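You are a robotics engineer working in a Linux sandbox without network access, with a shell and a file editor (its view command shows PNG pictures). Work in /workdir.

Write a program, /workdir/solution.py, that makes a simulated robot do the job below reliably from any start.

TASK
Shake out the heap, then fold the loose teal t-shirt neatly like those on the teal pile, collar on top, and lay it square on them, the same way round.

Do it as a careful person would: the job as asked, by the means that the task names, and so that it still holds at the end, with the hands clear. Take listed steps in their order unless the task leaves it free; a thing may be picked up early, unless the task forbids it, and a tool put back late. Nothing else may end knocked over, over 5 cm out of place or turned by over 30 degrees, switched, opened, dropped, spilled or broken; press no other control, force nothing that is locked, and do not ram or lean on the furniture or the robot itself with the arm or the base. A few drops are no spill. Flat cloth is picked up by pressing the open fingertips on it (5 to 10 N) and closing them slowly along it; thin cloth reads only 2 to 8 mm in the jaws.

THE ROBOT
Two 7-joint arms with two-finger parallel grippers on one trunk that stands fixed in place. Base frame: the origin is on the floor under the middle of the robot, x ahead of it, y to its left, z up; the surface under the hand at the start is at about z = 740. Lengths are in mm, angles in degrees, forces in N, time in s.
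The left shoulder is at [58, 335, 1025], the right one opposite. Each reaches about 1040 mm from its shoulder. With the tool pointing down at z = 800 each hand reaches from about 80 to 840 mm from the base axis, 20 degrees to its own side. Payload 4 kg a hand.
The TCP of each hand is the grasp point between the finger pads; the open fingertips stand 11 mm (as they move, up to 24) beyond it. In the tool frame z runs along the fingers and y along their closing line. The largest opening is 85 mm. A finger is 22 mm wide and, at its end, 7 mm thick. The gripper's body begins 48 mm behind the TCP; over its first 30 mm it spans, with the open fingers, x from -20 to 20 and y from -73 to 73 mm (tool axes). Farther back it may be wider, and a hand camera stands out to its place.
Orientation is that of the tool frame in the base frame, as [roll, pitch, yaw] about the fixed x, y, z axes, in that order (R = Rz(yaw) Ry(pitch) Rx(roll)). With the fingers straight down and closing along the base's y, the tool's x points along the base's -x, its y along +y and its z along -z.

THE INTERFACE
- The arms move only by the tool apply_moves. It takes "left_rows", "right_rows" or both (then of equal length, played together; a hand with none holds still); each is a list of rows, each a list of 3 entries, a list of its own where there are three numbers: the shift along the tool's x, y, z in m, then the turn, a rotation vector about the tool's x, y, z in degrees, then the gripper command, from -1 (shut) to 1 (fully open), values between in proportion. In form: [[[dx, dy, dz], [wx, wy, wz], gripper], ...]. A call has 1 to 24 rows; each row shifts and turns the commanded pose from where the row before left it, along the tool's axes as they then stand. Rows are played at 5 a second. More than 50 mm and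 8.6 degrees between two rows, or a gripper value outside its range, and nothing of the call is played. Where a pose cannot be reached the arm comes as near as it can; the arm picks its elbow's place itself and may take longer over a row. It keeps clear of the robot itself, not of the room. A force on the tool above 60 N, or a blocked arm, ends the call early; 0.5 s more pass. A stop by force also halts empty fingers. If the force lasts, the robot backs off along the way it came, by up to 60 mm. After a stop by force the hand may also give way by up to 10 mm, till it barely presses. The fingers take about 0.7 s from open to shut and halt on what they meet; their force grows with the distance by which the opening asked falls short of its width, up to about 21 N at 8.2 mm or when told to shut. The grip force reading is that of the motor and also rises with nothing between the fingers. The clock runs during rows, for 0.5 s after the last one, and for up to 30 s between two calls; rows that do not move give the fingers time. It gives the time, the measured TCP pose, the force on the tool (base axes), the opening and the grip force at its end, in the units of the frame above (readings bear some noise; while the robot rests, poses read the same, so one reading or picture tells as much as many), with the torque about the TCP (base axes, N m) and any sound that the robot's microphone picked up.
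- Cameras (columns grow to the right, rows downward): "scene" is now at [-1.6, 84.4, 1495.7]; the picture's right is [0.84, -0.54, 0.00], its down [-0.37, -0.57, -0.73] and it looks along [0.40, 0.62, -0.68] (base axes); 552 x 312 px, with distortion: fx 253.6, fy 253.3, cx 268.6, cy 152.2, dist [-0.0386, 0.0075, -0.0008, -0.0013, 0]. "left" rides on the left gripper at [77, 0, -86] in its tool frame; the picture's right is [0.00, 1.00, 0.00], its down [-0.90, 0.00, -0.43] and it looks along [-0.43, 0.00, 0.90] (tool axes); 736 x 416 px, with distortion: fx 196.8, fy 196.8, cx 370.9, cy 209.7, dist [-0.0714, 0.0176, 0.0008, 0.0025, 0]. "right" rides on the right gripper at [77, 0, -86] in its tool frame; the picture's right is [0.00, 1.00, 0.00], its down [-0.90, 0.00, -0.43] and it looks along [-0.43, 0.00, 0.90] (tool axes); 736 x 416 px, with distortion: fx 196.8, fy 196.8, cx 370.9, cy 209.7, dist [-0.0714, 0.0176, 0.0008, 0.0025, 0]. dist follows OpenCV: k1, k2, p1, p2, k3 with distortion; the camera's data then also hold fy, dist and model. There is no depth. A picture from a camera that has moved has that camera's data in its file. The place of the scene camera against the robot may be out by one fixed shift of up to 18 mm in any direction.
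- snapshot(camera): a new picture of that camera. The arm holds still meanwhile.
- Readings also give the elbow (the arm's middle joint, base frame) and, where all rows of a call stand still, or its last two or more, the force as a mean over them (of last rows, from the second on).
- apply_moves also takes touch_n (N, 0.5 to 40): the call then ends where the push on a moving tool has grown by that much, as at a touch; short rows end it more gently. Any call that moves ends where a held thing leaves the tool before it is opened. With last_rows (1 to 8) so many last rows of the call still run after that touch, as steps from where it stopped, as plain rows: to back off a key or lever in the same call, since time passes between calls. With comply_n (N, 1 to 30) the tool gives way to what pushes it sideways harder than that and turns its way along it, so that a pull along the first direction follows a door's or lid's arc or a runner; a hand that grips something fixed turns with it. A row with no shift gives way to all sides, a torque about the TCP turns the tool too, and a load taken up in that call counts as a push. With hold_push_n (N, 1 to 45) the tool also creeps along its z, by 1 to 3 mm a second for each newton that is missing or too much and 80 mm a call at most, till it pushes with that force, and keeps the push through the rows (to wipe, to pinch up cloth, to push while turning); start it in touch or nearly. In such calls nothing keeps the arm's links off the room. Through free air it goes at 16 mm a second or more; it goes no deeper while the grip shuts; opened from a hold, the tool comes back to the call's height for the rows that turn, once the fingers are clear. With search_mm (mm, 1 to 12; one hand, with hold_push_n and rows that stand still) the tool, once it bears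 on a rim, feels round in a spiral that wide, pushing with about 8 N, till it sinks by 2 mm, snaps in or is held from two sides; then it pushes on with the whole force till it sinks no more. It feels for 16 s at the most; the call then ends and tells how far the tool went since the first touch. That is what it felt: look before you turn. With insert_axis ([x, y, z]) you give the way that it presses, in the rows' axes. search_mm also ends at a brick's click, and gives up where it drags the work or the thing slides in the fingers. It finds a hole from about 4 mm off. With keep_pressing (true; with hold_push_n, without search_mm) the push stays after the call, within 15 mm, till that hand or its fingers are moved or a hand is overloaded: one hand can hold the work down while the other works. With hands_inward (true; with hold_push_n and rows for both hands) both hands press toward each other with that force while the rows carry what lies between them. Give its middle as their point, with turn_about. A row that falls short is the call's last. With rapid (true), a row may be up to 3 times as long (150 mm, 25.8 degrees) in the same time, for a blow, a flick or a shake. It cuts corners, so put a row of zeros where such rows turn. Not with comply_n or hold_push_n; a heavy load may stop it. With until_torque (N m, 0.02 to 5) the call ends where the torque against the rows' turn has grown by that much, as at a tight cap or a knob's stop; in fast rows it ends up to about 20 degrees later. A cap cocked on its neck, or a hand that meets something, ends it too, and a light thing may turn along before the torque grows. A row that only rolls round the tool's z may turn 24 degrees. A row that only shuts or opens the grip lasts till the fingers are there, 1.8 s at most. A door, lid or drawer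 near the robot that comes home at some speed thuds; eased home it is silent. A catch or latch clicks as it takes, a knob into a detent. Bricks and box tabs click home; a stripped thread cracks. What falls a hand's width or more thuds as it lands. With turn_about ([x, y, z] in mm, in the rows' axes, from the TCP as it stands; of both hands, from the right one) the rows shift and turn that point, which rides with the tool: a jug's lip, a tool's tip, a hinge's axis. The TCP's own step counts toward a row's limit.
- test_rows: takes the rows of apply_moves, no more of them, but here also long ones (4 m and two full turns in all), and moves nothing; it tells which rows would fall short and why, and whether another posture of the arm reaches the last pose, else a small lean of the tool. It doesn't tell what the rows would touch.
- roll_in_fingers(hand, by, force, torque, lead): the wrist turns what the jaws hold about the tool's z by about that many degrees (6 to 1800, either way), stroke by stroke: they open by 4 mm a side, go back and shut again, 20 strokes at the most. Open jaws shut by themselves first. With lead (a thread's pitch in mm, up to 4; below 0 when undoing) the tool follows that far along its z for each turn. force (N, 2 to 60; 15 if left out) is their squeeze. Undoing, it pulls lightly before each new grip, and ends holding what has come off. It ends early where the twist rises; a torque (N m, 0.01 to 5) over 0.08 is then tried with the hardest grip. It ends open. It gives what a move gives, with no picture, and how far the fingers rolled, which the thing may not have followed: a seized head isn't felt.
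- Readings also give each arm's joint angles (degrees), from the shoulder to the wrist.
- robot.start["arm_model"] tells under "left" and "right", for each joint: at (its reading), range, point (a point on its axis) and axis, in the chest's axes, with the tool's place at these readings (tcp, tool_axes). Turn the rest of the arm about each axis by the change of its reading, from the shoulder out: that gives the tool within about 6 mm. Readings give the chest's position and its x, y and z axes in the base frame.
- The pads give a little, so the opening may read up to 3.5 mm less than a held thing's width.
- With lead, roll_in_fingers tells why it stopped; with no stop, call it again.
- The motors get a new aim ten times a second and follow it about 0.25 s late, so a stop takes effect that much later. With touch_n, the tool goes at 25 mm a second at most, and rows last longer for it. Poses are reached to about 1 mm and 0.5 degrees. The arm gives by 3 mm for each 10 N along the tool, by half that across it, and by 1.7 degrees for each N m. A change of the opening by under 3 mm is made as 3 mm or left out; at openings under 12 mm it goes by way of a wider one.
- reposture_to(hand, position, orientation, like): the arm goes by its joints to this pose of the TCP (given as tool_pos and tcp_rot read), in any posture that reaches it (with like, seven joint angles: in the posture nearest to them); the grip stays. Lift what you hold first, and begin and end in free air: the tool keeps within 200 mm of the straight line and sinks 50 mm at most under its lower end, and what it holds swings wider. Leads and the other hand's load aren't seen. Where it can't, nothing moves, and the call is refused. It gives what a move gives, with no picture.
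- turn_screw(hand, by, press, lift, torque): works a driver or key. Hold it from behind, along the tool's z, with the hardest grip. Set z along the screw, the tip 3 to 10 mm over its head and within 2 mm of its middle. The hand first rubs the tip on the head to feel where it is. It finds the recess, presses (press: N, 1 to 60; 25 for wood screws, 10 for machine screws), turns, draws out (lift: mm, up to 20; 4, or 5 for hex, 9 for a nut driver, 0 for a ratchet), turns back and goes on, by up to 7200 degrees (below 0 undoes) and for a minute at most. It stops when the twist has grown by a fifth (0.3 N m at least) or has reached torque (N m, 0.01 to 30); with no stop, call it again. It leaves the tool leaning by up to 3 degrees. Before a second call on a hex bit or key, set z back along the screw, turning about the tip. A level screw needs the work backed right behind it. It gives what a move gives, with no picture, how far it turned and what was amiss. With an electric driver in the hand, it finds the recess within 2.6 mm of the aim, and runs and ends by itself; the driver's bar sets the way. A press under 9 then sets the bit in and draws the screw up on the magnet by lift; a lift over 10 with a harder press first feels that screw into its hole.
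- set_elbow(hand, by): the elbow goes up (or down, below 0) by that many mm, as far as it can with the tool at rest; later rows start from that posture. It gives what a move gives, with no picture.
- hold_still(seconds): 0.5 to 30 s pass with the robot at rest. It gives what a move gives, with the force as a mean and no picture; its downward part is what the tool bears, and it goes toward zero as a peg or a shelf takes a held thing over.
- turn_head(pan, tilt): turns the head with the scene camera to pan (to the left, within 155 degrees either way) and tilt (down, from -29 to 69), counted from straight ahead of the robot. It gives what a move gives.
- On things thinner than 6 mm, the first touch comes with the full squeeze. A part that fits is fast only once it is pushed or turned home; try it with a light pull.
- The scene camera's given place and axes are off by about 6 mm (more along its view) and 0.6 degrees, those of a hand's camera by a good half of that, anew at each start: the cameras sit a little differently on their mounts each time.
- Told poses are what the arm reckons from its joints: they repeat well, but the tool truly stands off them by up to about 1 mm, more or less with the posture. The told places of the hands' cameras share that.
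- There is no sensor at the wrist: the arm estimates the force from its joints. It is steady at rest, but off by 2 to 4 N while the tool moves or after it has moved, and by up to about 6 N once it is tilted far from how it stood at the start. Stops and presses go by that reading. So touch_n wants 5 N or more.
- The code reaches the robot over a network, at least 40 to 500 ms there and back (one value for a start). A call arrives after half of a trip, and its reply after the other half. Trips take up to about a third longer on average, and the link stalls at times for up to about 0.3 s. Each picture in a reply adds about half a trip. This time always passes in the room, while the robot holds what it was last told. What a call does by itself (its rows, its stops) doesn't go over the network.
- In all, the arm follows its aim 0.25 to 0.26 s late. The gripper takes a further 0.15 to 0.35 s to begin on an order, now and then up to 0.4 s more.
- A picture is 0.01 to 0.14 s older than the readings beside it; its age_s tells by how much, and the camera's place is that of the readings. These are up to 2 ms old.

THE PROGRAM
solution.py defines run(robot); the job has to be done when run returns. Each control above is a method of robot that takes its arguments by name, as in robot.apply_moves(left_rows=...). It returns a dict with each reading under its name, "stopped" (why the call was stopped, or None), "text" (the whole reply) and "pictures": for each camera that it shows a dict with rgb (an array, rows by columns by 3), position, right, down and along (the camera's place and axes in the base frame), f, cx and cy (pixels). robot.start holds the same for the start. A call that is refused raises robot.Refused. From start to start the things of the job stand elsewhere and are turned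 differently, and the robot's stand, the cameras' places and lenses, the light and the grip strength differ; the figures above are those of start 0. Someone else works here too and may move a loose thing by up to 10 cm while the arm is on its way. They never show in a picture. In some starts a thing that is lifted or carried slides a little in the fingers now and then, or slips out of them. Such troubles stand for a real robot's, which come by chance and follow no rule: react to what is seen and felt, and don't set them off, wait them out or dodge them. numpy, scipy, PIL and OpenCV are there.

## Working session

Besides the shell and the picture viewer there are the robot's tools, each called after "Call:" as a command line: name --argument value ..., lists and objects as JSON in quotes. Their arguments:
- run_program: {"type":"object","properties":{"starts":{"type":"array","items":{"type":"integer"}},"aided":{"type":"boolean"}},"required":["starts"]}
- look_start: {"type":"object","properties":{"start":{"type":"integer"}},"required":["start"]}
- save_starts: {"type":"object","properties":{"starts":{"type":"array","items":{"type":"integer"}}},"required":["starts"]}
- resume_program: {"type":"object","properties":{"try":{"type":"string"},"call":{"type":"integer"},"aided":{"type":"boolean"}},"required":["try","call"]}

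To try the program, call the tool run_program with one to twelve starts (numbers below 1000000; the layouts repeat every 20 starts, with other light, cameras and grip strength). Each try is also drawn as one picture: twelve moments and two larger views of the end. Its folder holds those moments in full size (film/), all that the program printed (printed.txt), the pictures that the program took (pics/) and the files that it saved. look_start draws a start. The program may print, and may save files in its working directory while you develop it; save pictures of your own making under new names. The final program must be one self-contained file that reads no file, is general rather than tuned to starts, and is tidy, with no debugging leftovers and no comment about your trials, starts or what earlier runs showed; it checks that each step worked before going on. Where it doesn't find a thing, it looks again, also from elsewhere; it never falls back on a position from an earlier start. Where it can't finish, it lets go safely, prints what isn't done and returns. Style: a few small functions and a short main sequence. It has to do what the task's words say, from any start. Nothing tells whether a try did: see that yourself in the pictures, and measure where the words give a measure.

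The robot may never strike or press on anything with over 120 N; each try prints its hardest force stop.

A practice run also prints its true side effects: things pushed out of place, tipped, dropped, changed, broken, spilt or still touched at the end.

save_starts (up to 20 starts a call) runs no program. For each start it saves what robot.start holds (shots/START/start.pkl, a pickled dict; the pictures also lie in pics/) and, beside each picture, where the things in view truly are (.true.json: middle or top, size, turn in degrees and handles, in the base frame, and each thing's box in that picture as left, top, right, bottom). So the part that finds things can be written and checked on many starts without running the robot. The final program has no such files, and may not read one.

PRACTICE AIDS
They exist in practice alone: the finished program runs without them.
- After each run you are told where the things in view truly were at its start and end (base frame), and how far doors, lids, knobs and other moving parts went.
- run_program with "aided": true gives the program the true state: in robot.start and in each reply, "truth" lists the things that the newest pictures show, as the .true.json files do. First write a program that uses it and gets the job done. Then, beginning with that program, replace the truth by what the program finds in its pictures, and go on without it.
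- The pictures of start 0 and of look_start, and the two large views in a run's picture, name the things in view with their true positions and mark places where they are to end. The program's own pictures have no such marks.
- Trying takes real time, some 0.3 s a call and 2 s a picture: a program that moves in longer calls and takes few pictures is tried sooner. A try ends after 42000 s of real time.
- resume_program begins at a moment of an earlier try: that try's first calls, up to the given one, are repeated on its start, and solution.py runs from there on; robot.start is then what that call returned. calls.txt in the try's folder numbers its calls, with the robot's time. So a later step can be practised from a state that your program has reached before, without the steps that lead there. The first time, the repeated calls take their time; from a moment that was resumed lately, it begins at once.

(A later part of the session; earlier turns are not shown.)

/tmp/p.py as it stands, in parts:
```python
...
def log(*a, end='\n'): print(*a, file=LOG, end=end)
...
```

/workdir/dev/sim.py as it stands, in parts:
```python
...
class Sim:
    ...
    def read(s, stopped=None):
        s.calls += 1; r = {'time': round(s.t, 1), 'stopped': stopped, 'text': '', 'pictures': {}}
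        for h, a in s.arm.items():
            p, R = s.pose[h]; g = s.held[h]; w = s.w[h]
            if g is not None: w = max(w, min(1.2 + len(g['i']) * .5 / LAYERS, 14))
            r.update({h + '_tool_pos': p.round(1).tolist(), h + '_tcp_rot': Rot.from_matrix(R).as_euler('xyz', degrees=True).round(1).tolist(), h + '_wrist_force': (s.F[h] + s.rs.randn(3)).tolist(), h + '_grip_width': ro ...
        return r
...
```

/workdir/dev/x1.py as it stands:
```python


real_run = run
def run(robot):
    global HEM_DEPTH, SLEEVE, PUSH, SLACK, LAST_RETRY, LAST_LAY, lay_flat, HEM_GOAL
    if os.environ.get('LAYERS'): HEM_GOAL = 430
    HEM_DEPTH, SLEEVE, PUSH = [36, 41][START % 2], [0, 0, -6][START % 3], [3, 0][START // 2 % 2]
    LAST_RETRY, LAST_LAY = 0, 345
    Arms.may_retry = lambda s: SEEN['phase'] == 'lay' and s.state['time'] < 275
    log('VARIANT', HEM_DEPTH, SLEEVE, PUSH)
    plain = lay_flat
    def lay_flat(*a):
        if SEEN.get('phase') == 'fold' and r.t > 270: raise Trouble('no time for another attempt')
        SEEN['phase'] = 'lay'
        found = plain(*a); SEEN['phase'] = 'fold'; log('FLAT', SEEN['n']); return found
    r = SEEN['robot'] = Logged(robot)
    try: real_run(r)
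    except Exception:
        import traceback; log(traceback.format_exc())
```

View /tmp/a.jpg

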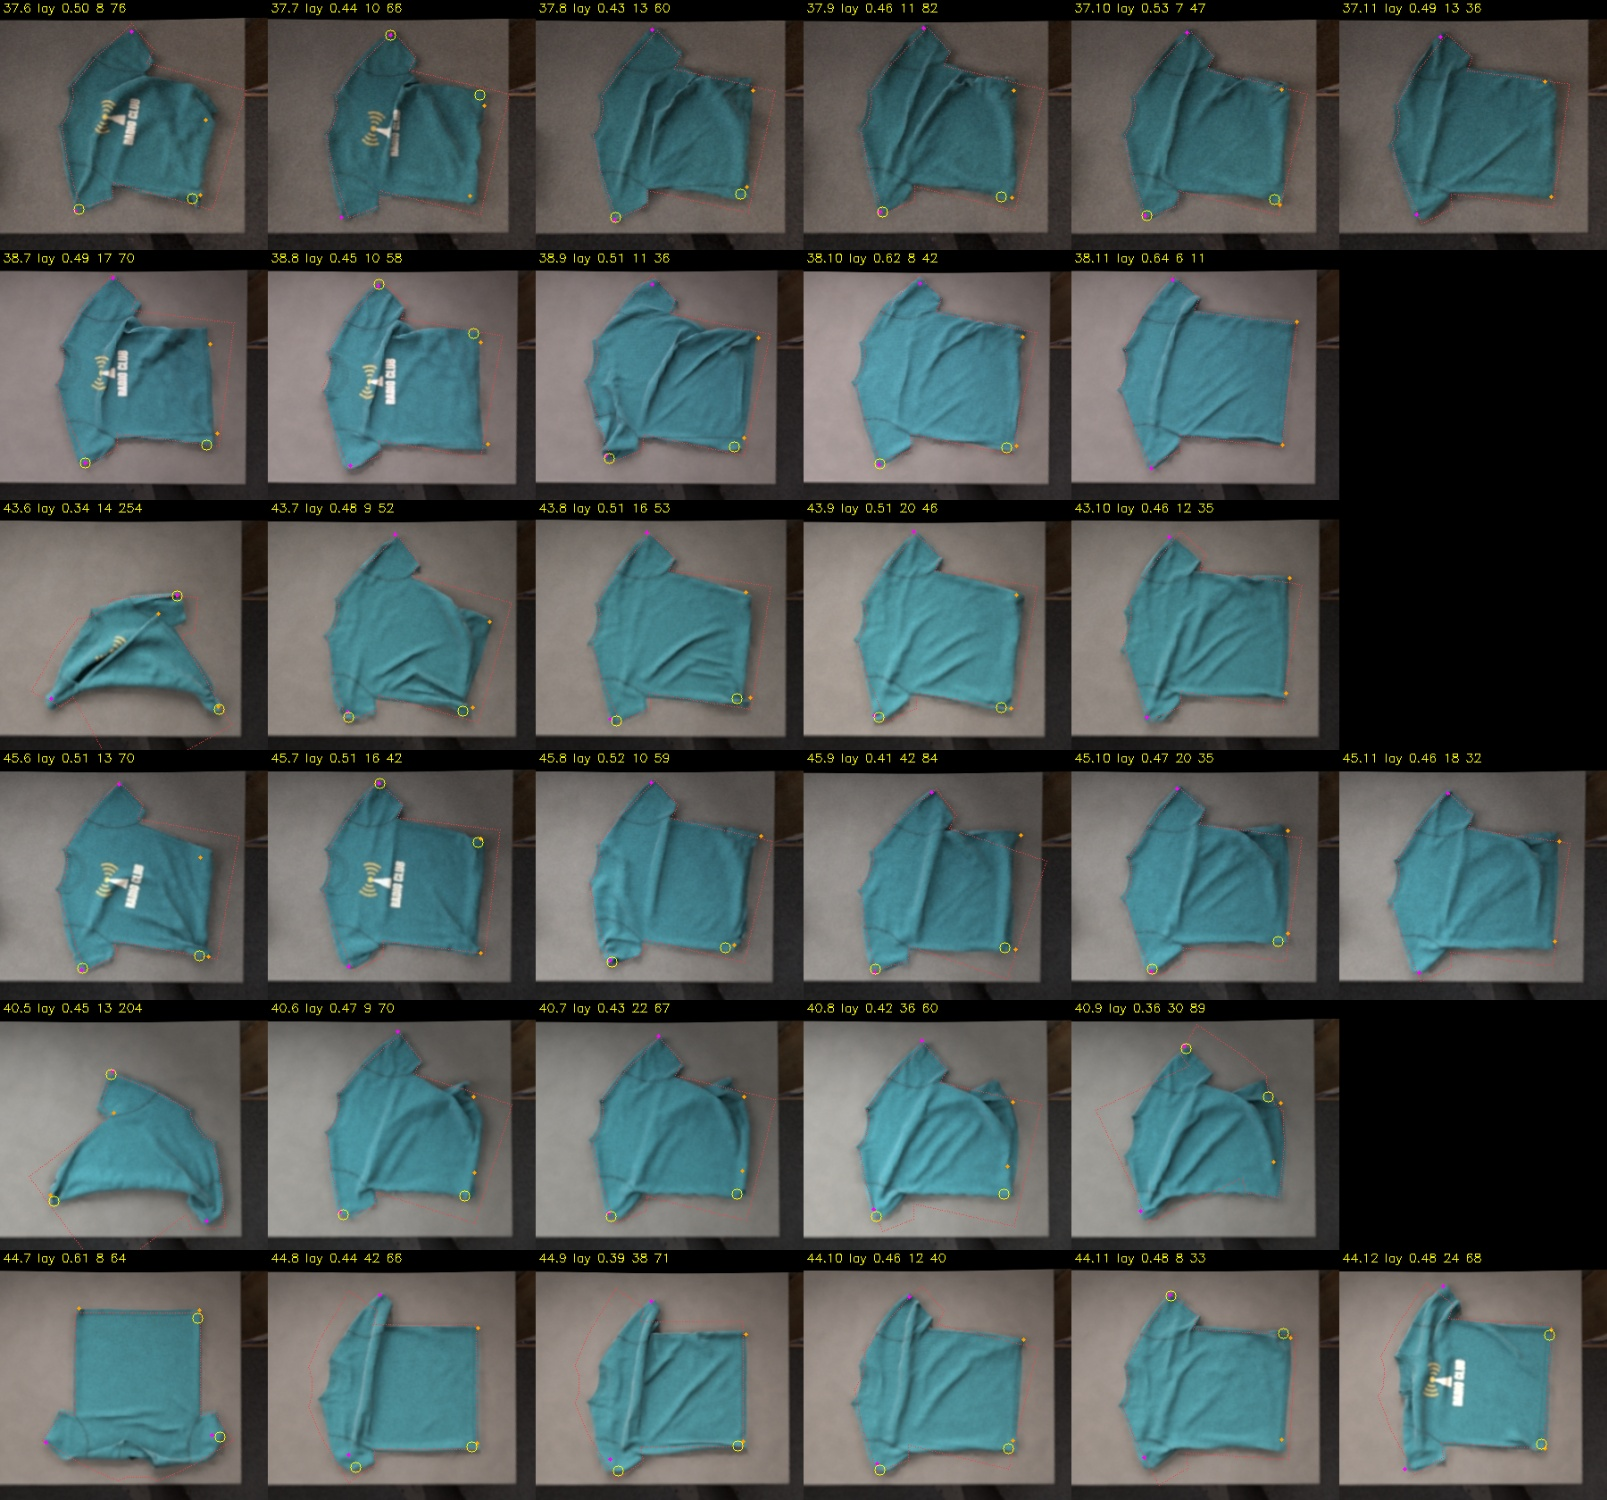

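```bash
cd /workdir/dev; cat > st.py <<'E'
import re,glob,sys,numpy as np
from numpy.linalg import norm
rows=[]
for d in sorted(glob.glob('../runs/01[345]_start*')):
    L=open(d+'/log.txt').read().split('\n'); T=None; prev=None; hold=None; ph=None; rel=None; W=None; Fy=None
    for i,l in enumerate(L):
        q=re.search(r"snap truth (\[.*?\]) neck (\S+ \S+)",l)
        if q: T=np.array([list(map(float,x.split()))[:2] for x in eval(q[1])+[q[2]]])
        if l.startswith('## hold'):
            ph,hold=hold,l.split()[2]+(l.split()[3] if l.split()[2]=='side' else ''); T0=T
            q=re.search(r"(\[.*?\])",l); E=np.array([list(map(float,x.split())) for x in eval(q[1])])
        if l.startswith('## release  '):
            rel=np.array([list(map(float,x.split())) for x in eval(re.search(r"(\[.*?\])",l)[1])[:2]]); A=re.findall(r'F (\S+) (\S+) \S+ w (\S+)',L[i-1])
        if l.startswith('## lay') and hold and hold.startswith('side') and len(A)==2:
            D=dict(re.findall(r'(\w+)=(\S+)',l)); h=np.argmin(T[:2,0]); s=2+np.argmin(T[2:4,0])
            rows.append((d[-2:],ph,hold,norm(E[0]-E[1]),norm(rel[0]-rel[1]),norm(T0[s]-E[0]),norm(T0[h]-E[1]),norm(T0[h]-T0[s]),norm(T0[1-h]-T0[5-s]),norm(T[h]-T[s]),norm(T[1-h]-T[5-s]),(float(A[1][1])-float(A[0][1]))/2,float(A[0][2]),float(A[1][2]),float(D['short']),float(D['yoke']),100*float(D['score'])))
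rows.sort(key=lambda r:r[-3])
print('st prev hold | edge span | offS offH | HS0 far0 | HS far | Fy wL wR | short yoke score')
for r in rows: print('%s %-6s %-6s| %3.0f %3.0f | %3.0f %3.0f | %3.0f %3.0f | %3.0f %3.0f | %4.1f %.1f %.1f | %3.0f %3.0f %2.0f'%r)
E
python st.py
```

```text
st prev hold | edge span | offS offH | HS0 far0 | HS far | Fy wL wR | short yoke score
42 top    side1 | 348 358 |  23  19 | 373 381 | 362 349 |  2.5 1.2 2.4 |   7   7 77
41 corner side1 | 332 358 |  10  27 | 369 351 | 382 368 | -1.0 2.0 2.8 |   8   6 64
32 corner side-1| 347 358 |   6  16 | 366 342 | 389 370 |  0.5 2.3 2.8 |  10  -2 82
24 top    side1 | 352 358 |  12  16 | 378 365 | 374 369 |  0.0 1.9 3.7 |  11  11 67
38 side1  side1 | 357 358 |   4  28 | 389 325 | 374 366 | -0.5 2.4 2.4 |  11   7 64
44 hem    side1 | 359 360 |   8  17 | 373 386 | 381 375 | -0.5 4.1 2.9 |  13  13 64
31 smooth side1 | 304 358 |   8  27 | 330 364 | 370 363 |  1.5 2.3 3.6 |  14  10 59
33 smooth side1 | 335 358 |  11  23 | 364 348 | 376 369 |  1.0 2.4 2.8 |  14  14 63
39 corner side1 | 326 358 |  15  17 | 357 295 | 382 328 | -1.0 2.3 3.0 |  15   6 67
32 side-1 side1 | 347 360 |  12  20 | 370 389 | 383 330 |  0.0 1.6 2.3 |  16  16 69
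25 smooth side1 | 304 358 |  11  19 | 333 356 | 382 380 |  0.5 2.5 3.1 |  17  17 71
27 top    side1 | 338 358 |  14  20 | 356 396 | 375 359 |  2.0 3.2 2.9 |  17   8 63
35 top    side1 | 354 356 |  12  26 | 388 400 | 362 374 | -0.5 2.5 2.8 |  20  14 56
35 hem    side-1| 368 367 |  29  24 | 402 378 | 403 393 | -0.5 5.9 2.8 |  20  20 59
29 smooth side1 | 362 362 |  20  16 | 369 390 | 374 370 |  2.5 3.5 4.1 |  22  22 54
47 side-1 side1 | 351 356 |   4  18 | 369 356 | 381 346 | -0.5 2.3 2.9 |  22  18 51
26 side-1 side-1| 345 358 |  10  21 | 373 314 | 370 338 |  1.5 3.2 2.8 |  22  22 46
27 smooth side1 | 321 358 |   8  22 | 347 369 | 373 351 |  1.5 3.5 3.2 |  23   4 56
26 side1  side-1| 347 358 |  25  18 | 356 392 | 373 314 |  1.5 1.6 2.4 |  26   4 51
47 side1  side1 | 359 358 |   1  22 | 381 346 | 369 352 | -0.5 5.6 3.2 |  26   6 68
30 ends   side1 | 368 369 |  17  14 | 399 392 | 394 358 | -1.0 2.2 3.3 |  26  26 58
33 corner side1 | 331 356 |  14  33 | 368 372 | 389 326 |  0.0 1.8 2.4 |  26   8 57
36 side1  side1 | 365 365 |   2  31 | 396 339 | 380 349 |  0.5 1.9 2.4 |  28   6 51
36 corner side-1| 346 358 |  42  24 | 377 388 | 385 370 |  0.0 2.4 4.1 |  28  28 53
40 side1  side1 | 360 358 |  19  30 | 403 324 | 391 351 | -0.5 2.4 2.9 |  28   2 52
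28 side-1 side1 | 333 356 |   6  23 | 360 387 | 390 367 | -0.5 2.9 3.2 |  29  21 60
36 side1  side1 | 339 358 |  23  25 | 385 349 | 396 339 |  1.0 2.7 2.4 |  30   6 56
26 side-1 side1 | 325 358 |  24  28 | 338 370 | 369 338 |  0.5 1.6 2.0 |  31  20 44
25 corner side-1| 312 356 |  14  24 | 341 295 | 380 332 |  2.5 2.5 4.0 |  32   4 48
45 side1  side1 | 360 360 |   7  34 | 397 331 | 388 342 |  1.0 3.1 3.7 |  32   3 46
34 smooth side1 | 320 358 |   8  21 | 345 352 | 372 344 |  0.5 2.2 3.3 |  33   4 54
44 side1  side1 | 363 362 |  21  27 | 387 343 | 389 359 |  1.0 3.5 3.2 |  33  33 48
46 side1  side1 | 349 358 |  10  33 | 369 368 | 364 368 |  0.0 3.2 4.0 |  35  35 42
46 side1  side1 | 349 358 |  13  30 | 364 368 | 355 366 |  0.0 3.5 4.5 |  35  28 46
45 side1  side1 | 367 367 |   9  29 | 400 277 | 397 331 |  1.5 3.7 2.5 |  35  -2 47
43 side1  side1 | 342 358 |  15  28 | 384 337 | 396 358 |  0.5 2.8 2.8 |  35  12 46
28 corner side-1| 324 356 |  10  23 | 341 334 | 387 360 |  0.5 2.9 4.0 |  36  14 49
37 side1  side1 | 359 360 |   6  22 | 379 310 | 379 319 |  0.0 2.9 3.2 |  36   2 49
38 side-1 side1 | 297 358 |   6  33 | 328 389 | 392 334 |  0.0 2.0 3.3 |  36   2 51
31 side-1 side1 | 304 358 |   4  29 | 336 364 | 398 339 |  0.0 2.3 3.2 |  37   2 51
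44 side1  side1 | 340 358 |  41  21 | 374 279 | 387 343 |  0.0 3.5 3.5 |  40  21 46
33 side1  side-1| 359 358 |  11  19 | 389 326 | 381 318 |  0.5 2.8 3.5 |  40   6 50
45 corner side-1| 328 356 |   6  26 | 358 305 | 371 324 |  4.0 2.5 3.7 |  42   2 51
29 corner side1 | 369 369 |  50   7 | 409 234 | 403 380 |  3.0 2.9 2.3 |  42  42 59
38 side1  side1 | 351 358 |  14  38 | 392 334 | 389 325 |  0.5 2.9 2.9 |  42   2 62
46 top    side1 | 348 356 |  14  21 | 377 384 | 369 368 |  0.5 3.2 3.2 |  42  42 34
35 side-1 side1 | 364 362 |  13  22 | 393 403 | 397 357 | -0.5 2.8 3.6 |  44  44 59
35 side-1 side1 | 322 358 |  11  21 | 353 377 | 398 330 |  0.5 2.5 3.6 |  46  46 50
43 side1  side1 | 342 358 |  19  37 | 395 323 | 384 337 |  0.0 2.3 3.7 |  46   2 51
37 side1  side1 | 335 356 |   7  29 | 370 306 | 379 310 |  0.0 2.9 2.9 |  47   2 53
31 corner side-1| 322 358 |   7   7 | 328 330 | 364 336 |  0.5 2.3 3.2 |  50   7 46
40 hem    side1 | 360 358 |  26  27 | 401 394 | 403 324 |  0.0 2.9 3.3 |  50   6 46
43 corner side1 | 320 360 |  15  29 | 348 362 | 395 323 |  1.5 2.8 3.7 |  53   2 51
34 corner side-1| 322 358 |  10  29 | 354 368 | 384 317 |  1.5 3.0 3.7 |  55   3 51
46 side1  side-1| 333 358 |   3  32 | 366 355 | 393 349 | -0.5 2.0 3.5 |  56  56 46
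47 corner side-1| 336 358 |  16  31 | 355 356 | 356 369 | -0.5 5.2 5.2 |  58   2 56
38 side-1 side-1| 342 358 |   2  44 | 380 327 | 389 328 |  0.0 3.3 3.3 |  58  13 45
45 side-1 side1 | 318 358 |   5  11 | 324 371 | 350 341 |  1.0 2.5 4.0 |  59   7 52
40 side1  side1 | 357 358 |  13  68 | 394 294 | 393 308 | -1.0 2.9 2.9 |  60  17 42
37 side-1 side1 | 300 358 |   2  33 | 329 366 | 383 328 |  0.5 2.9 2.6 |  60   4 43
44 top    side1 | 340 356 |  25  22 | 353 387 | 363 290 |  0.5 2.9 3.2 |  66  66 44
25 side-1 side1 | 307 358 |  16  13 | 332 380 | 400 309 |  0.5 1.9 2.8 |  66  15 43
37 corner side-1| 317 358 |  11  25 | 352 322 | 366 329 |  1.0 2.6 4.8 |  66   4 44
40 corner side1 | 343 358 |  13  69 | 391 280 | 394 294 |  0.0 2.9 2.9 |  67  -2 43
44 side1  side-1| 331 358 |   6  24 | 359 389 | 396 328 |  0.0 3.2 3.2 |  68  68 48
38 corner side-1| 316 358 |   4  20 | 330 298 | 380 327 |  0.5 2.0 2.4 |  70   4 49
44 side1  side1 | 328 358 |  41  19 | 363 290 | 374 279 |  3.0 3.5 4.1 |  71  71 39
36 side-1 side1 | 349 358 |   4  19 | 370 385 | 385 349 |  1.5 1.9 4.1 |  73  73 52
40 side1  side-1| 265 358 |  10  40 | 315 397 | 403 331 |  2.0 2.4 2.9 |  78  78 41
35 smooth side1 | 301 358 |  16  24 | 331 331 | 362 360 |  0.0 1.7 3.1 |  80  80 46
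37 side1  side1 | 355 358 |   8  28 | 383 328 | 370 306 | -0.5 1.6 3.2 |  82   3 46
45 side1  side1 | 319 358 |   8  26 | 350 341 | 400 277 |  4.5 4.0 4.3 |  84   7 41
34 side-1 side1 | 288 358 |   9  40 | 317 384 | 393 339 |  0.5 1.9 1.9 |  84  84 47
40 side1  side1 | 362 360 |  22  79 | 393 308 | 397 315 | -0.5 2.0 2.4 |  89  88 36
35 side1  side-1| 322 358 |  24  17 | 362 360 | 377 353 |  1.5 3.6 3.6 |  90  90 44
26 corner side1 | 336 358 | 122  15 | 395 343 | 392 356 |  0.0 5.2 4.0 | 120 120 39
32 corner side-1| 323 358 |   5   4 | 328 317 | 362  77 |  0.0 2.1 0.0 | 238 238 29
```

```bash
cd /workdir/dev
python - <<'E'
import glob,cv2,numpy as np
R=[]
for s in (24,25,31,33,28,34):
    F=sorted(glob.glob(f'../runs/013_start{s}/pics/*.png')); k=max(i for i,f in enumerate(F) if 'right' in f and 'left' in F[i-1] and int(f.split('/')[-1][:3])-int(F[i-1].split('/')[-1][:3])==1)
    for f in F[k-1:k+1]:
        im=cv2.imread(f)[60:400,130:606].copy(); cv2.putText(im,'%d %s'%(s,f[-9:]),(3,14),0,.5,(0,255,255)); R.append(im)
cv2.imwrite('/tmp/a.jpg',np.vstack([np.hstack(R[i:i+4]) for i in range(0,len(R),4)]))
E
grep -B6 -A8 -m1 'was blocked' ../runs/014_start44/log.txt | cut -c1-230
```

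```text
c144 set_elbow 0 real 6 dt 1.6 t 344 | L 480 229 1250 F 0 0 2 w 85.3 q 1 18 -23 48 8 111 -19 
   NOTE left hand out of reach, approached as far as the arm can: row 1
c145 snap truth ['576 13 753', '583 65 753', '514 375 782', '504 368 755'] neck 526 459 742 open 0.36 top 803.0 
## side 551 -1 92  z=5.00
## strip 605 -4 97  z=5.00 out=14.39 width=147.01 hemwidth=97.43 hem=27.62
c146  10 real 10 dt 3.2 t 347 | L 642 35 824 F 1 -1 -1 w 58.0 q 46 54 2 81 59 49 -109 | R 596 -97 823 F 0 0 -1 w 58.3 q 25 53 14 67 -21 68 0 
   NOTE stops so far: 1 / stopped in row 10 (right hand): the arm was blocked (hand on the other arm); the commanded pose is now the measured one
c147  2 real 5 dt 1.4 t 349 | L 640 47 791 F 0 2 0 w 58.0 q 47 58 3 80 60 50 -111 | R 596 -94 785 F 0 0 0 w 58.0 q 24 56 9 67 -16 64 -3 
   NOTE stops so far: 2 / stopped in row 2 (right hand): the arm was blocked (hand on the other arm); the commanded pose is now the measured one
c148  6 real 8 dt 1.8 t 350 | L 648 48 829 F 1 -2 2 w 71.9 q 46 54 2 82 60 49 -109 | R 602 -90 828 F 1 1 1 w 72.5 q 22 53 4 65 -10 67 -8 
   NOTE stops so far: 3 / stopped in row 6 (right hand): the arm was blocked (hand on the other arm); the commanded pose is now the measured one
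c149  2 real 6 dt 1.4 t 352 | L 645 56 786 F 2 0 1 w 71.9 q 47 58 4 82 61 47 -112 | R 598 -82 780 F -4 1 0 w 71.9 q 19 57 -2 66 -7 62 -9 
   NOTE stops so far: 4 / stopped in row 2 (right hand): the arm was blocked (hand on the other arm); the commanded pose is now the measured one
## release  ['654 62', '596 -81', '0 0'] h=34.84
```

View /tmp/a.jpg

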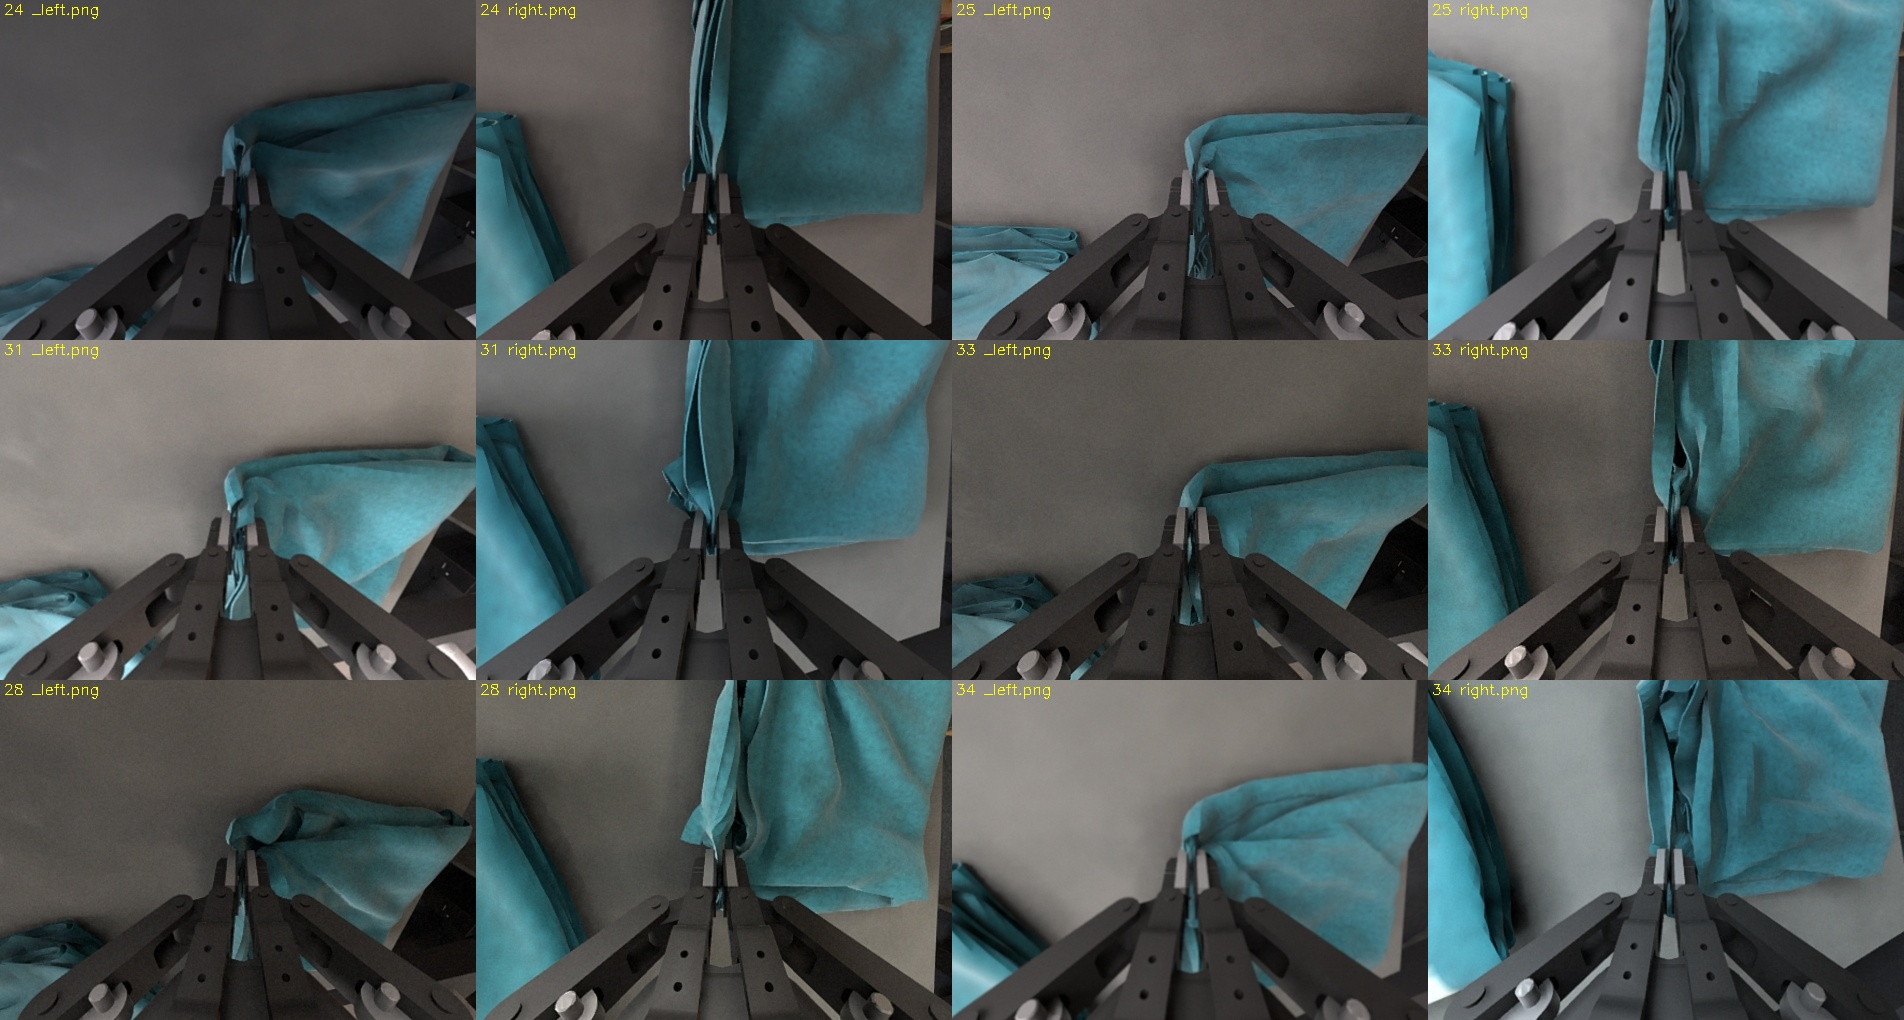

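```bash
cd /workdir/dev; wc -l main.py x1.py hook.py; cat b.sh; cat main.py | sed -n 1,420p
```

```text
  866 main.py
   19 x1.py
   41 hook.py
  926 total
cd /workdir/dev; cat main.py hook.py ${1:-x1.py} > /tmp/p.py
"""Shakes out a t-shirt, folds it and lays it on the pile of folded ones."""
import cv2
import numpy as np
from numpy.linalg import norm
from scipy.interpolate import CubicHermiteSpline
from scipy.spatial.transform import Rotation

HANDS = ('left', 'right')
SHOULDER = {'left': np.array([58., 335., 1025.]), 'right': np.array([58., -335., 1025.])}
UPPER_ARM, FOREARM, HAND = 421, 314, 325       # HAND: from the wrist to the fingertips
ELBOW_WAY = np.array([-.08, .22, 1])           # the elbows stand up and a little to the left
ROOM = np.array([88] * 9 + [78, 66, 57, 52])   # wanted round the points of an arm's skeleton
DOWN = Rotation.from_euler('xyz', [180, 0, 180], degrees=True)
TABLE = 740.5
MIDDLE = 192                                   # y of the work spot, which both hands reach
PARTING = 208                                  # y between the folded shirt and the pile drawn up beside it
CELL, CORNER = 2.5, np.array([200., -180.])    # grid of the top views


def mirrored(half):
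    return np.array(half + [(x, -y) for x, y in half[::-1]], float)


# Outlines of the shirt: x runs from the hem to the collar, y across.
SHIRT = mirrored([(0, 174), (288, 174), (280, 215), (358, 268), (432, 145), (472, 55), (460, 25)])
BODY = mirrored([(0, 125), (30, 156), (288, 160), (348, 235), (428, 135), (468, 55), (458, 25)])
STRIP = mirrored([(0, 100), (450, 104), (472, 55), (460, 25)])
PACKET = mirrored([(-120, 60), (-114, 93), (-20, 104), (90, 103), (104, 85), (113, 55)])
LENGTH, WIDTH, PILE_HEIGHT = 236, 208, 41
COLLAR = 464                                   # mean x of the collar end
NIP = 26                                       # how much of an edge a pinch gathers
LAST_RETRY, LAST_LAY = 520, 720                # times after which no fresh attempt, and no lay, is begun


class Trouble(Exception):
    """A step cannot be done."""


def unit(vector):
    return vector / np.maximum(norm(vector, axis=-1, keepdims=True), 1e-9)


def heading(vector):
    return np.degrees(np.arctan2(vector[1], vector[0]))


def turned(points, angle):
    c, s = np.cos(np.radians(angle)), np.sin(np.radians(angle))
    return np.asarray(points, float) @ np.array([[c, s], [-s, c]])


def placed(points, pose):
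    return turned(points, pose[2]) + pose[:2]


def local(points, pose):
    return turned(points - pose[:2], -pose[2])


# ---------------------------------------------------------------- arms

def finger_length(opening):
    """How far the fingertips stand beyond the TCP."""
    return np.sqrt(57.15 ** 2 - (opening / 2 - 5) ** 2) - 33.15


def pointing(leans):
    """The way the fingers point. A lean is a level vector, as long as the tilt in degrees."""
    tilt = np.radians(norm(leans, axis=1, keepdims=True))
    return np.hstack([np.radians(leans) * np.sinc(tilt / np.pi), -np.cos(tilt)])


def level(angles):
    return np.stack([np.cos(np.radians(angles)), np.sin(np.radians(angles))], axis=-1)


def strain(hand, tip, leans):
    """How awkward it is for an arm to reach a point with each of some leans."""
    wrists = tip - HAND * pointing(leans) - SHOULDER[hand]
    cramped = 340 + max(wrists[:, 2].max(), 0) / 4 - norm(wrists[:, :2], axis=1)
    return (np.radians(norm(leans, axis=1)) ** 2 + (np.maximum(norm(wrists, axis=1) - 665, 0) / 45) ** 2
            + (np.maximum(cramped, 0) / 130) ** 2)


def easy_lean(hand, tip):
    leans = np.arange(-35, 66, .25)[:, None] * unit(tip[:2] - SHOULDER[hand][:2])
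    return leans[np.argmin(strain(hand, tip[:3], leans))]


def skeleton(hand, tip, yaws, leans):
    """Points along an arm with its elbow up, and its camera, for each yaw and lean."""
    wrist, palm = tip - HAND * pointing(leans), tip - 110 * pointing(leans)
    out, far = unit(wrist - SHOULDER[hand]), norm(wrist - SHOULDER[hand], axis=1, keepdims=True)
    along = np.minimum((far ** 2 + UPPER_ARM ** 2 - FOREARM ** 2) / (2 * far), UPPER_ARM)
    up = unit(ELBOW_WAY - out * (out @ ELBOW_WAY)[:, None])
    elbow = SHOULDER[hand] + along * out + np.sqrt(UPPER_ARM ** 2 - along ** 2) * up
    camera = palm - np.pad(77 * level(yaws), ((0, 0), (0, 1)))
    return np.stack([*np.linspace(SHOULDER[hand], elbow, 5), *np.linspace(elbow, wrist, 5)[1:],
                     *np.linspace(wrist, palm, 4)[1:], camera], axis=1)


def postures(choices):
    """Of each hand's (tip, yaws, leans, costs) the yaw and lean that keep the arms apart, and the cost."""
    bones = {hand: skeleton(hand, *choice[:3]) for hand, choice in choices.items()}
    costs = {hand: strain(hand, tip, leans) + cost for hand, (tip, _, leans, cost) in choices.items()}
    picks, crowding = {hand: np.argmin(cost) for hand, cost in costs.items()}, 0
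    for softness in (160, 70, 40) if len(choices) == 2 else ():
        for hand, other in (HANDS, HANDS[::-1]):
            gaps = norm(bones[hand][:, :, None] - bones[other][picks[other]], axis=3) - ROOM - ROOM[:, None]
            crowded = (np.minimum(gaps.min((1, 2)), 0) / softness) ** 2
            picks[hand] = np.argmin(costs[hand] + crowded)
            crowding = crowded[picks[hand]]
        if crowding == 0:
            break
    return ({hand: (choices[hand][1][i], choices[hand][2][i]) for hand, i in picks.items()},
            crowding + sum(costs[hand][i] for hand, i in picks.items()))


def spot(hand, xy, height, yaw=-180, opening=0, lean=None):
    """A waypoint: fingertip place, yaw, opening, and lean beyond the easy one."""
    tip = np.array([*xy, TABLE + height])
    bearing = heading(tip - SHOULDER[hand])
    extra = (0, 0) if lean is None else lean - easy_lean(hand, tip)
    return np.array([*tip, np.clip(yaw, bearing - 340, bearing - 20), opening, *extra])


def shifted(way, xy=(0, 0), up=0, opening=None):
    way = way + [*xy, up, 0, 0, 0, 0]
    way[4] = way[4] if opening is None else opening
    return way


def clear_of(hand, way):
    """A waypoint above another one, and off to the hand's own side."""
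    return shifted(way, (0, 70 if hand == 'left' else -70), 125)


def tool_pose(hand, way):
    lean = easy_lean(hand, way) + way[5:]
    turn = (Rotation.from_rotvec([lean[1], -lean[0], 0], degrees=True)
            * Rotation.from_euler('z', way[3], degrees=True) * DOWN)
    return way[:3] - turn.apply([0, 0, finger_length(way[4])]), turn


class Arms:
    """Plays waypoints on both arms and keeps track of the commanded poses."""

    def __init__(self, robot):
        self.robot, self.state = robot, robot.start
        self.aim = {hand: self.measured(hand, -160, 85) for hand in HANDS}

    def measured(self, hand, near_yaw, opening):
        turn = Rotation.from_euler('xyz', self.state[hand + '_tcp_rot'], degrees=True)
        axis = turn.apply([0, 0, 1.])
        lean = unit(axis[:2]) * np.degrees(np.arccos(np.clip(-axis[2], -1, 1)))
        upright = Rotation.from_rotvec([-lean[1], lean[0], 0], degrees=True) * turn * DOWN.inv()
        yaw = (upright.as_rotvec(degrees=True)[2] - near_yaw + 180) % 360 - 180 + near_yaw
        tip = self.state[hand + '_tool_pos'] + axis * finger_length(opening)
        return np.array([*tip, yaw, opening, *(lean - easy_lean(hand, tip))])

    def holding(self, hands=HANDS, least=0.8):
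        return all(self.state[hand + '_grip_width'] > least for hand in hands)

    def may_retry(self):
        return self.state['time'] < LAST_RETRY

    def push(self, hand):
        return self.state[hand + '_wrist_force'][2]

    def tips(self):
        """Where the left and the right fingertips are: x, y and height."""
        return np.array([self.aim[hand][:3] - (0, 0, TABLE) for hand in HANDS])

    def raise_elbows(self):
        """Brings elbows that have drifted to one side back over their arms."""
        for hand in HANDS * 2:
            aside = turned(self.state[hand + '_elbow'][:2] - SHOULDER[hand][:2], -heading(self.aim[hand][:3] - SHOULDER[hand]))
            if abs(aside[1]) > 55:
                self.state = self.robot.set_elbow(hand=hand, by=100)

    def rows(self, hand, start, end, count):
        ways = np.linspace(start, end, count + 1)
        poses = [tool_pose(hand, way) for way in ways]
        return [[(turn.inv().apply(there - here) / 1000).round(6).tolist(),
                 (turn.inv() * next_turn).as_rotvec(degrees=True).round(4).tolist(),
                 float(np.clip(way[4] / 42.5 - 1, -1, 1))]
                for (here, turn), (there, next_turn), way in zip(poses, poses[1:], ways[1:])]

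    def plan(self, ways, step, grip_step):
        """The rows that lead through the waypoints, with the aims after each."""
        at, plan = self.aim, []
        limits = np.array([step / 1000, 12 if step > 49 else 8.4])
        for ends in zip(*ways.values()):
            ends = dict(zip(ways, ends))
            count, need = 0, max(1, *(abs(ends[h][4] - at[h][4]) / grip_step for h in ways))
            while need > count:
                count = int(np.ceil(need))
                rows = {h: self.rows(h, at[h], ends[h], count) for h in ways}
                need = count * max((norm(row[:2], axis=1) / limits).max() for h in ways for row in rows[h])
            plan += [{h: (rows[h][i], at[h] + (ends[h] - at[h]) * (i + 1) / count) for h in ways}
                     for i in range(count)]
            at = ends
        return plan

    def move(self, ways, step=80, grip_step=85, **options):
        """Moves hands together through their waypoints; tells whether nothing stopped them."""
        if step > 49:
            options['rapid'] = True
        plan = self.plan(ways, step, grip_step)
        while plan:
            part, plan = plan[:24], plan[24:]
            self.state = self.robot.apply_moves(**{h + '_rows': [p[h][0] for p in part] for h in ways}, **options)
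            for hand in ways:
                aim = part[-1][hand][1]
                now = self.measured(hand, aim[3], aim[4])
                resting = aim[2] < TABLE + 25 and norm(now[:4] - aim[:4]) < 9
                self.aim[hand] = aim if resting and not self.state['stopped'] else now
            if self.state['stopped']:
                return False
        return True

    def reach(self, ways, **options):
        """As move, but tries once more after a stop; tells whether the hands got there."""
        if not self.move(ways, **options):
            self.move({hand: way[-1:] for hand, way in ways.items()}, **options)
        return all(norm(self.aim[hand][:3] - way[-1][:3]) < 12 for hand, way in ways.items())


# ---------------------------------------------------------------- seeing

def top_view(picture, height):
    """The picture as seen from straight above, on a level plane; rows run along y."""
    x, y = np.meshgrid(np.arange(350) * CELL + CORNER[0], np.arange(560) * CELL + CORNER[1])
    rays = np.dstack([x, y, np.full(x.shape, TABLE + height)]) - picture['position']
    depth = np.maximum(rays @ picture['along'], 1)
    u, v = rays @ picture['right'] / depth, rays @ picture['down'] / depth
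    k1, k2, p1, p2, k3 = picture['dist']
    r2 = u * u + v * v
    gain = 1 + r2 * (k1 + r2 * (k2 + r2 * k3))
    cols = (u * gain + 2 * p1 * u * v + p2 * (r2 + 2 * u * u)) * picture['f'] + picture['cx']
    rows = (v * gain + 2 * p2 * u * v + p1 * (r2 + 2 * v * v)) * picture['fy'] + picture['cy']
    return cv2.remap(picture['rgb'], np.float32(cols), np.float32(rows), cv2.INTER_LINEAR)


def disc(radius):
    size = 2 * round(radius / CELL) + 1
    return cv2.getStructuringElement(cv2.MORPH_ELLIPSE, (size, size))


def outlines(mask):
    return cv2.findContours(mask, cv2.RETR_EXTERNAL, cv2.CHAIN_APPROX_NONE)[0]


class Patch:
    """One piece of teal cloth in a top view: its rim, its inside and its print, as points."""

    def __init__(self, contour, printed):
        mask = cv2.drawContours(np.zeros(printed.shape, np.uint8), [contour], 0, 1, -1)
        self.rim = max(outlines(mask), key=len)[:, 0] * CELL + CORNER
        self.inside = np.argwhere(mask)[:, ::-1] * CELL + CORNER
        self.print = np.argwhere(cv2.erode(mask, disc(8)) & printed)[:, ::-1] * CELL + CORNER
        self.centre = self.inside.mean(0)
        self.area = len(self.inside) * CELL ** 2
        self.face_up = len(self.print) * CELL ** 2 > 700

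    def corner(self, near, outward):
        """The point of the rim around a place that juts out farthest in a direction."""
        away = norm(self.rim - near, axis=1)
        jut = self.rim @ unit(outward) - 0.25 * away
        return self.rim[np.argmax(np.where(away < max(60, away.min() + 15), jut, -np.inf))]

    def inward(self, point):
        return unit(self.inside[norm(self.inside - point, axis=1) < 45].mean(0) - point)

    def sides(self, pose, x):
        """The least and the greatest y of the rim around an x, in the frame of a pose."""
        rim = local(self.rim, pose)
        away = np.abs(rim[:, 0] - x)
        return np.percentile(rim[away < away.min() + 15, 1], [15, 85])

    def ends(self, pose, way, places):
        """The x of the hem end (way -1) or the collar end (1) at some y, in the frame of a pose."""
        rim = local(self.rim, pose)
        return np.array([rim[np.argmax(way * rim[:, 0] - 10 * np.maximum(np.abs(rim[:, 1] - y) - 5, 0)), 0]
                         for y in places])


def patches(picture, height=3, folded=False, least=-np.inf, most=np.inf):
    """The teal things between two y. The print of a folded shirt runs to its edge, so its hull is taken."""
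    view = top_view(picture, height).astype(np.float32)
    grey = np.median(view[view.min(2) > 30], axis=0)
    red, green, blue = cv2.split(cv2.GaussianBlur(view * (grey.mean() / grey), (0, 0), 0.8))
    cyan = (green + blue) / 2
    teal = cv2.morphologyEx(np.uint8(cyan - red > 0.26 * cyan + 4), cv2.MORPH_OPEN, disc(3))
    if not teal.any():
        return []
    printed = (teal == 0) & (red > 1.7 * np.median(red[teal > 0]))
    y = np.arange(len(teal)) * CELL + CORNER[1]
    teal[(y < least) | (y > most)] = 0
    found = [c for c in outlines(cv2.morphologyEx(teal, cv2.MORPH_CLOSE, disc(8))) if cv2.contourArea(c) * CELL ** 2 > 9000]
    return [Patch(cv2.convexHull(c) if folded else c, printed) for c in found]


def distance_map(outline):
    """Distance from an outline, above zero outside of it, on a grid of 2 mm round the origin."""
    mask = cv2.fillPoly(np.zeros((800, 800), np.uint8), [np.int32(np.round(outline / 2 + 400))], 1)
    return 2 * (cv2.distanceTransform(1 - mask, cv2.DIST_L2, 5) - cv2.distanceTransform(mask, cv2.DIST_L2, 5))


def read_map(grid, points):
    index = np.clip(np.int32(points / 2 + 400.5), 0, 799)
    return grid[index[..., 1], index[..., 0]]


def fit(patch, outline, guess=None):
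    """The pose (x, y, angle) at which an outline follows most of a patch's rim, and that share."""
    gaps = distance_map(outline)
    middle = np.argwhere(gaps < 0)[:, ::-1].mean(0) * 2 - 800
    rim = patch.rim[::max(1, len(patch.rim) // 150)]
    centre, angle = (patch.centre, 0) if guess is None else (placed(middle, guess), guess[2])
    for step, turns in ((16, np.arange(0, 360, 5) if guess is None else np.arange(-15, 16, 5)),
                        (5, np.arange(-6, 7, 1.5)), (1.5, np.arange(-2, 2.1, .5))):
        reward = np.exp(-(gaps / (9 + step)) ** 2) - np.clip(gaps / 60 - .15, 0, .6)
        shifts = np.mgrid[-5:6, -5:6].reshape(2, -1).T * step
        scores = np.array([read_map(reward, turned(rim - centre - shifts[:, None], -angle - turn) + middle).mean(1)
                           for turn in turns])
        i, j = np.unravel_index(np.argmax(scores), scores.shape)
        centre, angle = centre + shifts[j], angle + turns[i]
    return np.array([*(centre - turned(middle, angle)), (angle + 180) % 360 - 180]), scores.max()


def misfit(patch, outline, pose):
    """How far a patch sticks out of an outline, and how far it falls short of it."""
    edge = np.concatenate([np.linspace(a, b, 12) for a, b in zip(outline, np.roll(outline, 1, 0))])
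    return (read_map(distance_map(outline), local(patch.rim, pose)).max(),
            read_map(distance_map(local(patch.rim, pose)), edge).max())


def look(arms, over=(480, 230), height=500):
    """Takes the hands out of the way and a picture from above with the left one."""
    arms.reach({'left': [spot('left', over, height, -180, 85)],
                'right': [spot('right', (520, min(over[1] - 330, -130)), 230, -180, 85)]})
    arms.raise_elbows()
    return arms.robot.snapshot(camera='left')['pictures']['left']


def look_closely(arms, pose, height, least=-np.inf, most=np.inf):
    """The folded thing that lies nearest to a pose, or None."""
    found = patches(look(arms, pose[:2] - (35, 0), 330), height, True, least, most)
    return min(found, key=lambda patch: norm(patch.centre - pose[:2]), default=None)


def pile_pose(patch):
    """The pose of a folded shirt, its angle toward the collar; the print lies by the fold."""
    toward = heading(patch.centre - patch.print.mean(0))
    return fit(patch, PACKET, np.array([*patch.centre, toward]))[0]


def find_pile(arms, near=None, least=-np.inf, height=PILE_HEIGHT - 8):
    """The pose of the teal thing that is most like a folded shirt with its print up, or None."""
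    views = [((470, 520), 500), ((420, 680), 450), ((520, 300), 500)]
    for over, above in views if near is None else [(near[:2] - (25, 0), 330)] + views:
        found = [(p, pile_pose(p)) for p in patches(look(arms, over, above), height, True, least) if p.face_up]
        found = [(sum(misfit(p, PACKET, pose)), pose, p) for p, pose in found]
        error, pose, patch = min(found, key=lambda f: f[0], default=(np.inf, None, None))
        if error < 70:
            note('pile', patch, pose, PACKET, z=height, error=error)
            return pose
    return None


def find_shirt(arms, pile, height=3):
    for over in ((480, 230), (420, 150), (560, 400)):
        found = patches(look(arms, over), height, most=pile[1] - 135)
        if found:
            return max(found, key=lambda patch: patch.area)
    raise Trouble('the loose shirt is not to be seen')


# ---------------------------------------------------------------- handling cloth

def square_on(edges, yaws):
    """Postures near given yaws in which level fingertips close across each (edge, inward), and their cost."""
    choices = {}
    for hand, (edge, inward), liked in zip(HANDS, edges, yaws):
        yaw, tilt = np.mgrid[-330:-29:5, -44:33:4].reshape(2, -1)
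        yaw = yaw + heading(edge - SHOULDER[hand][:2])
        choices[hand] = (np.array([*(edge + 20 * inward), TABLE]), yaw, tilt[:, None] * level(yaw),
                         2.5 * (level(yaw) @ inward) ** 2 + ((yaw - liked) / 260) ** 2)
    return postures(choices)


def resting(lean):
    """The height of the fingertips' middle when their lower edge lies on the cloth."""
    return 3 + 11 * np.sin(np.radians(norm(lean)))


def touch_down(arms, ways, force):
    """Sets the fingertips down at waypoints; gives how much higher each presses with a force, or None."""
    if not arms.reach({h: [clear_of(h, w), shifted(w, up=70), *[shifted(w, up=30)] * 2] for h, w in ways.items()}):
        return None
    idle = {hand: arms.push(hand) for hand in ways}
    arms.move({h: [shifted(w, up=8), w, w] for h, w in ways.items()}, step=25)
    return {hand: np.clip((arms.push(hand) - idle[hand] - force) / 3, -7, 12) for hand in ways}


def pinch(arms, edges, yaws, opening=42, depth=NIP, dip=0, force=9, least=0.8):
    """Presses on the cloth inside of each (edge, inward) and gathers it; tells whether all hands hold it.

    The outer finger does the gathering. With a dip it stands lower, and scoops up many layers.
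    Cloth that is thinner in the jaws than the least is let go again."""
    ways, gather, slope = {}, {}, opening / 2 * np.sin(np.radians(dip))
    for (hand, (yaw, lean)), (edge, inward) in zip(square_on(edges, yaws)[0].items(), edges):
        closing = turned([0, 1], yaw)
        closing *= closing @ inward
        gather[hand] = closing * opening / 2
        ways[hand] = spot(hand, edge + inward * depth - gather[hand], resting(lean) + slope, yaw, opening,
                          lean + dip * closing)
    rises = touch_down(arms, ways, force)
    if rises is None:
```

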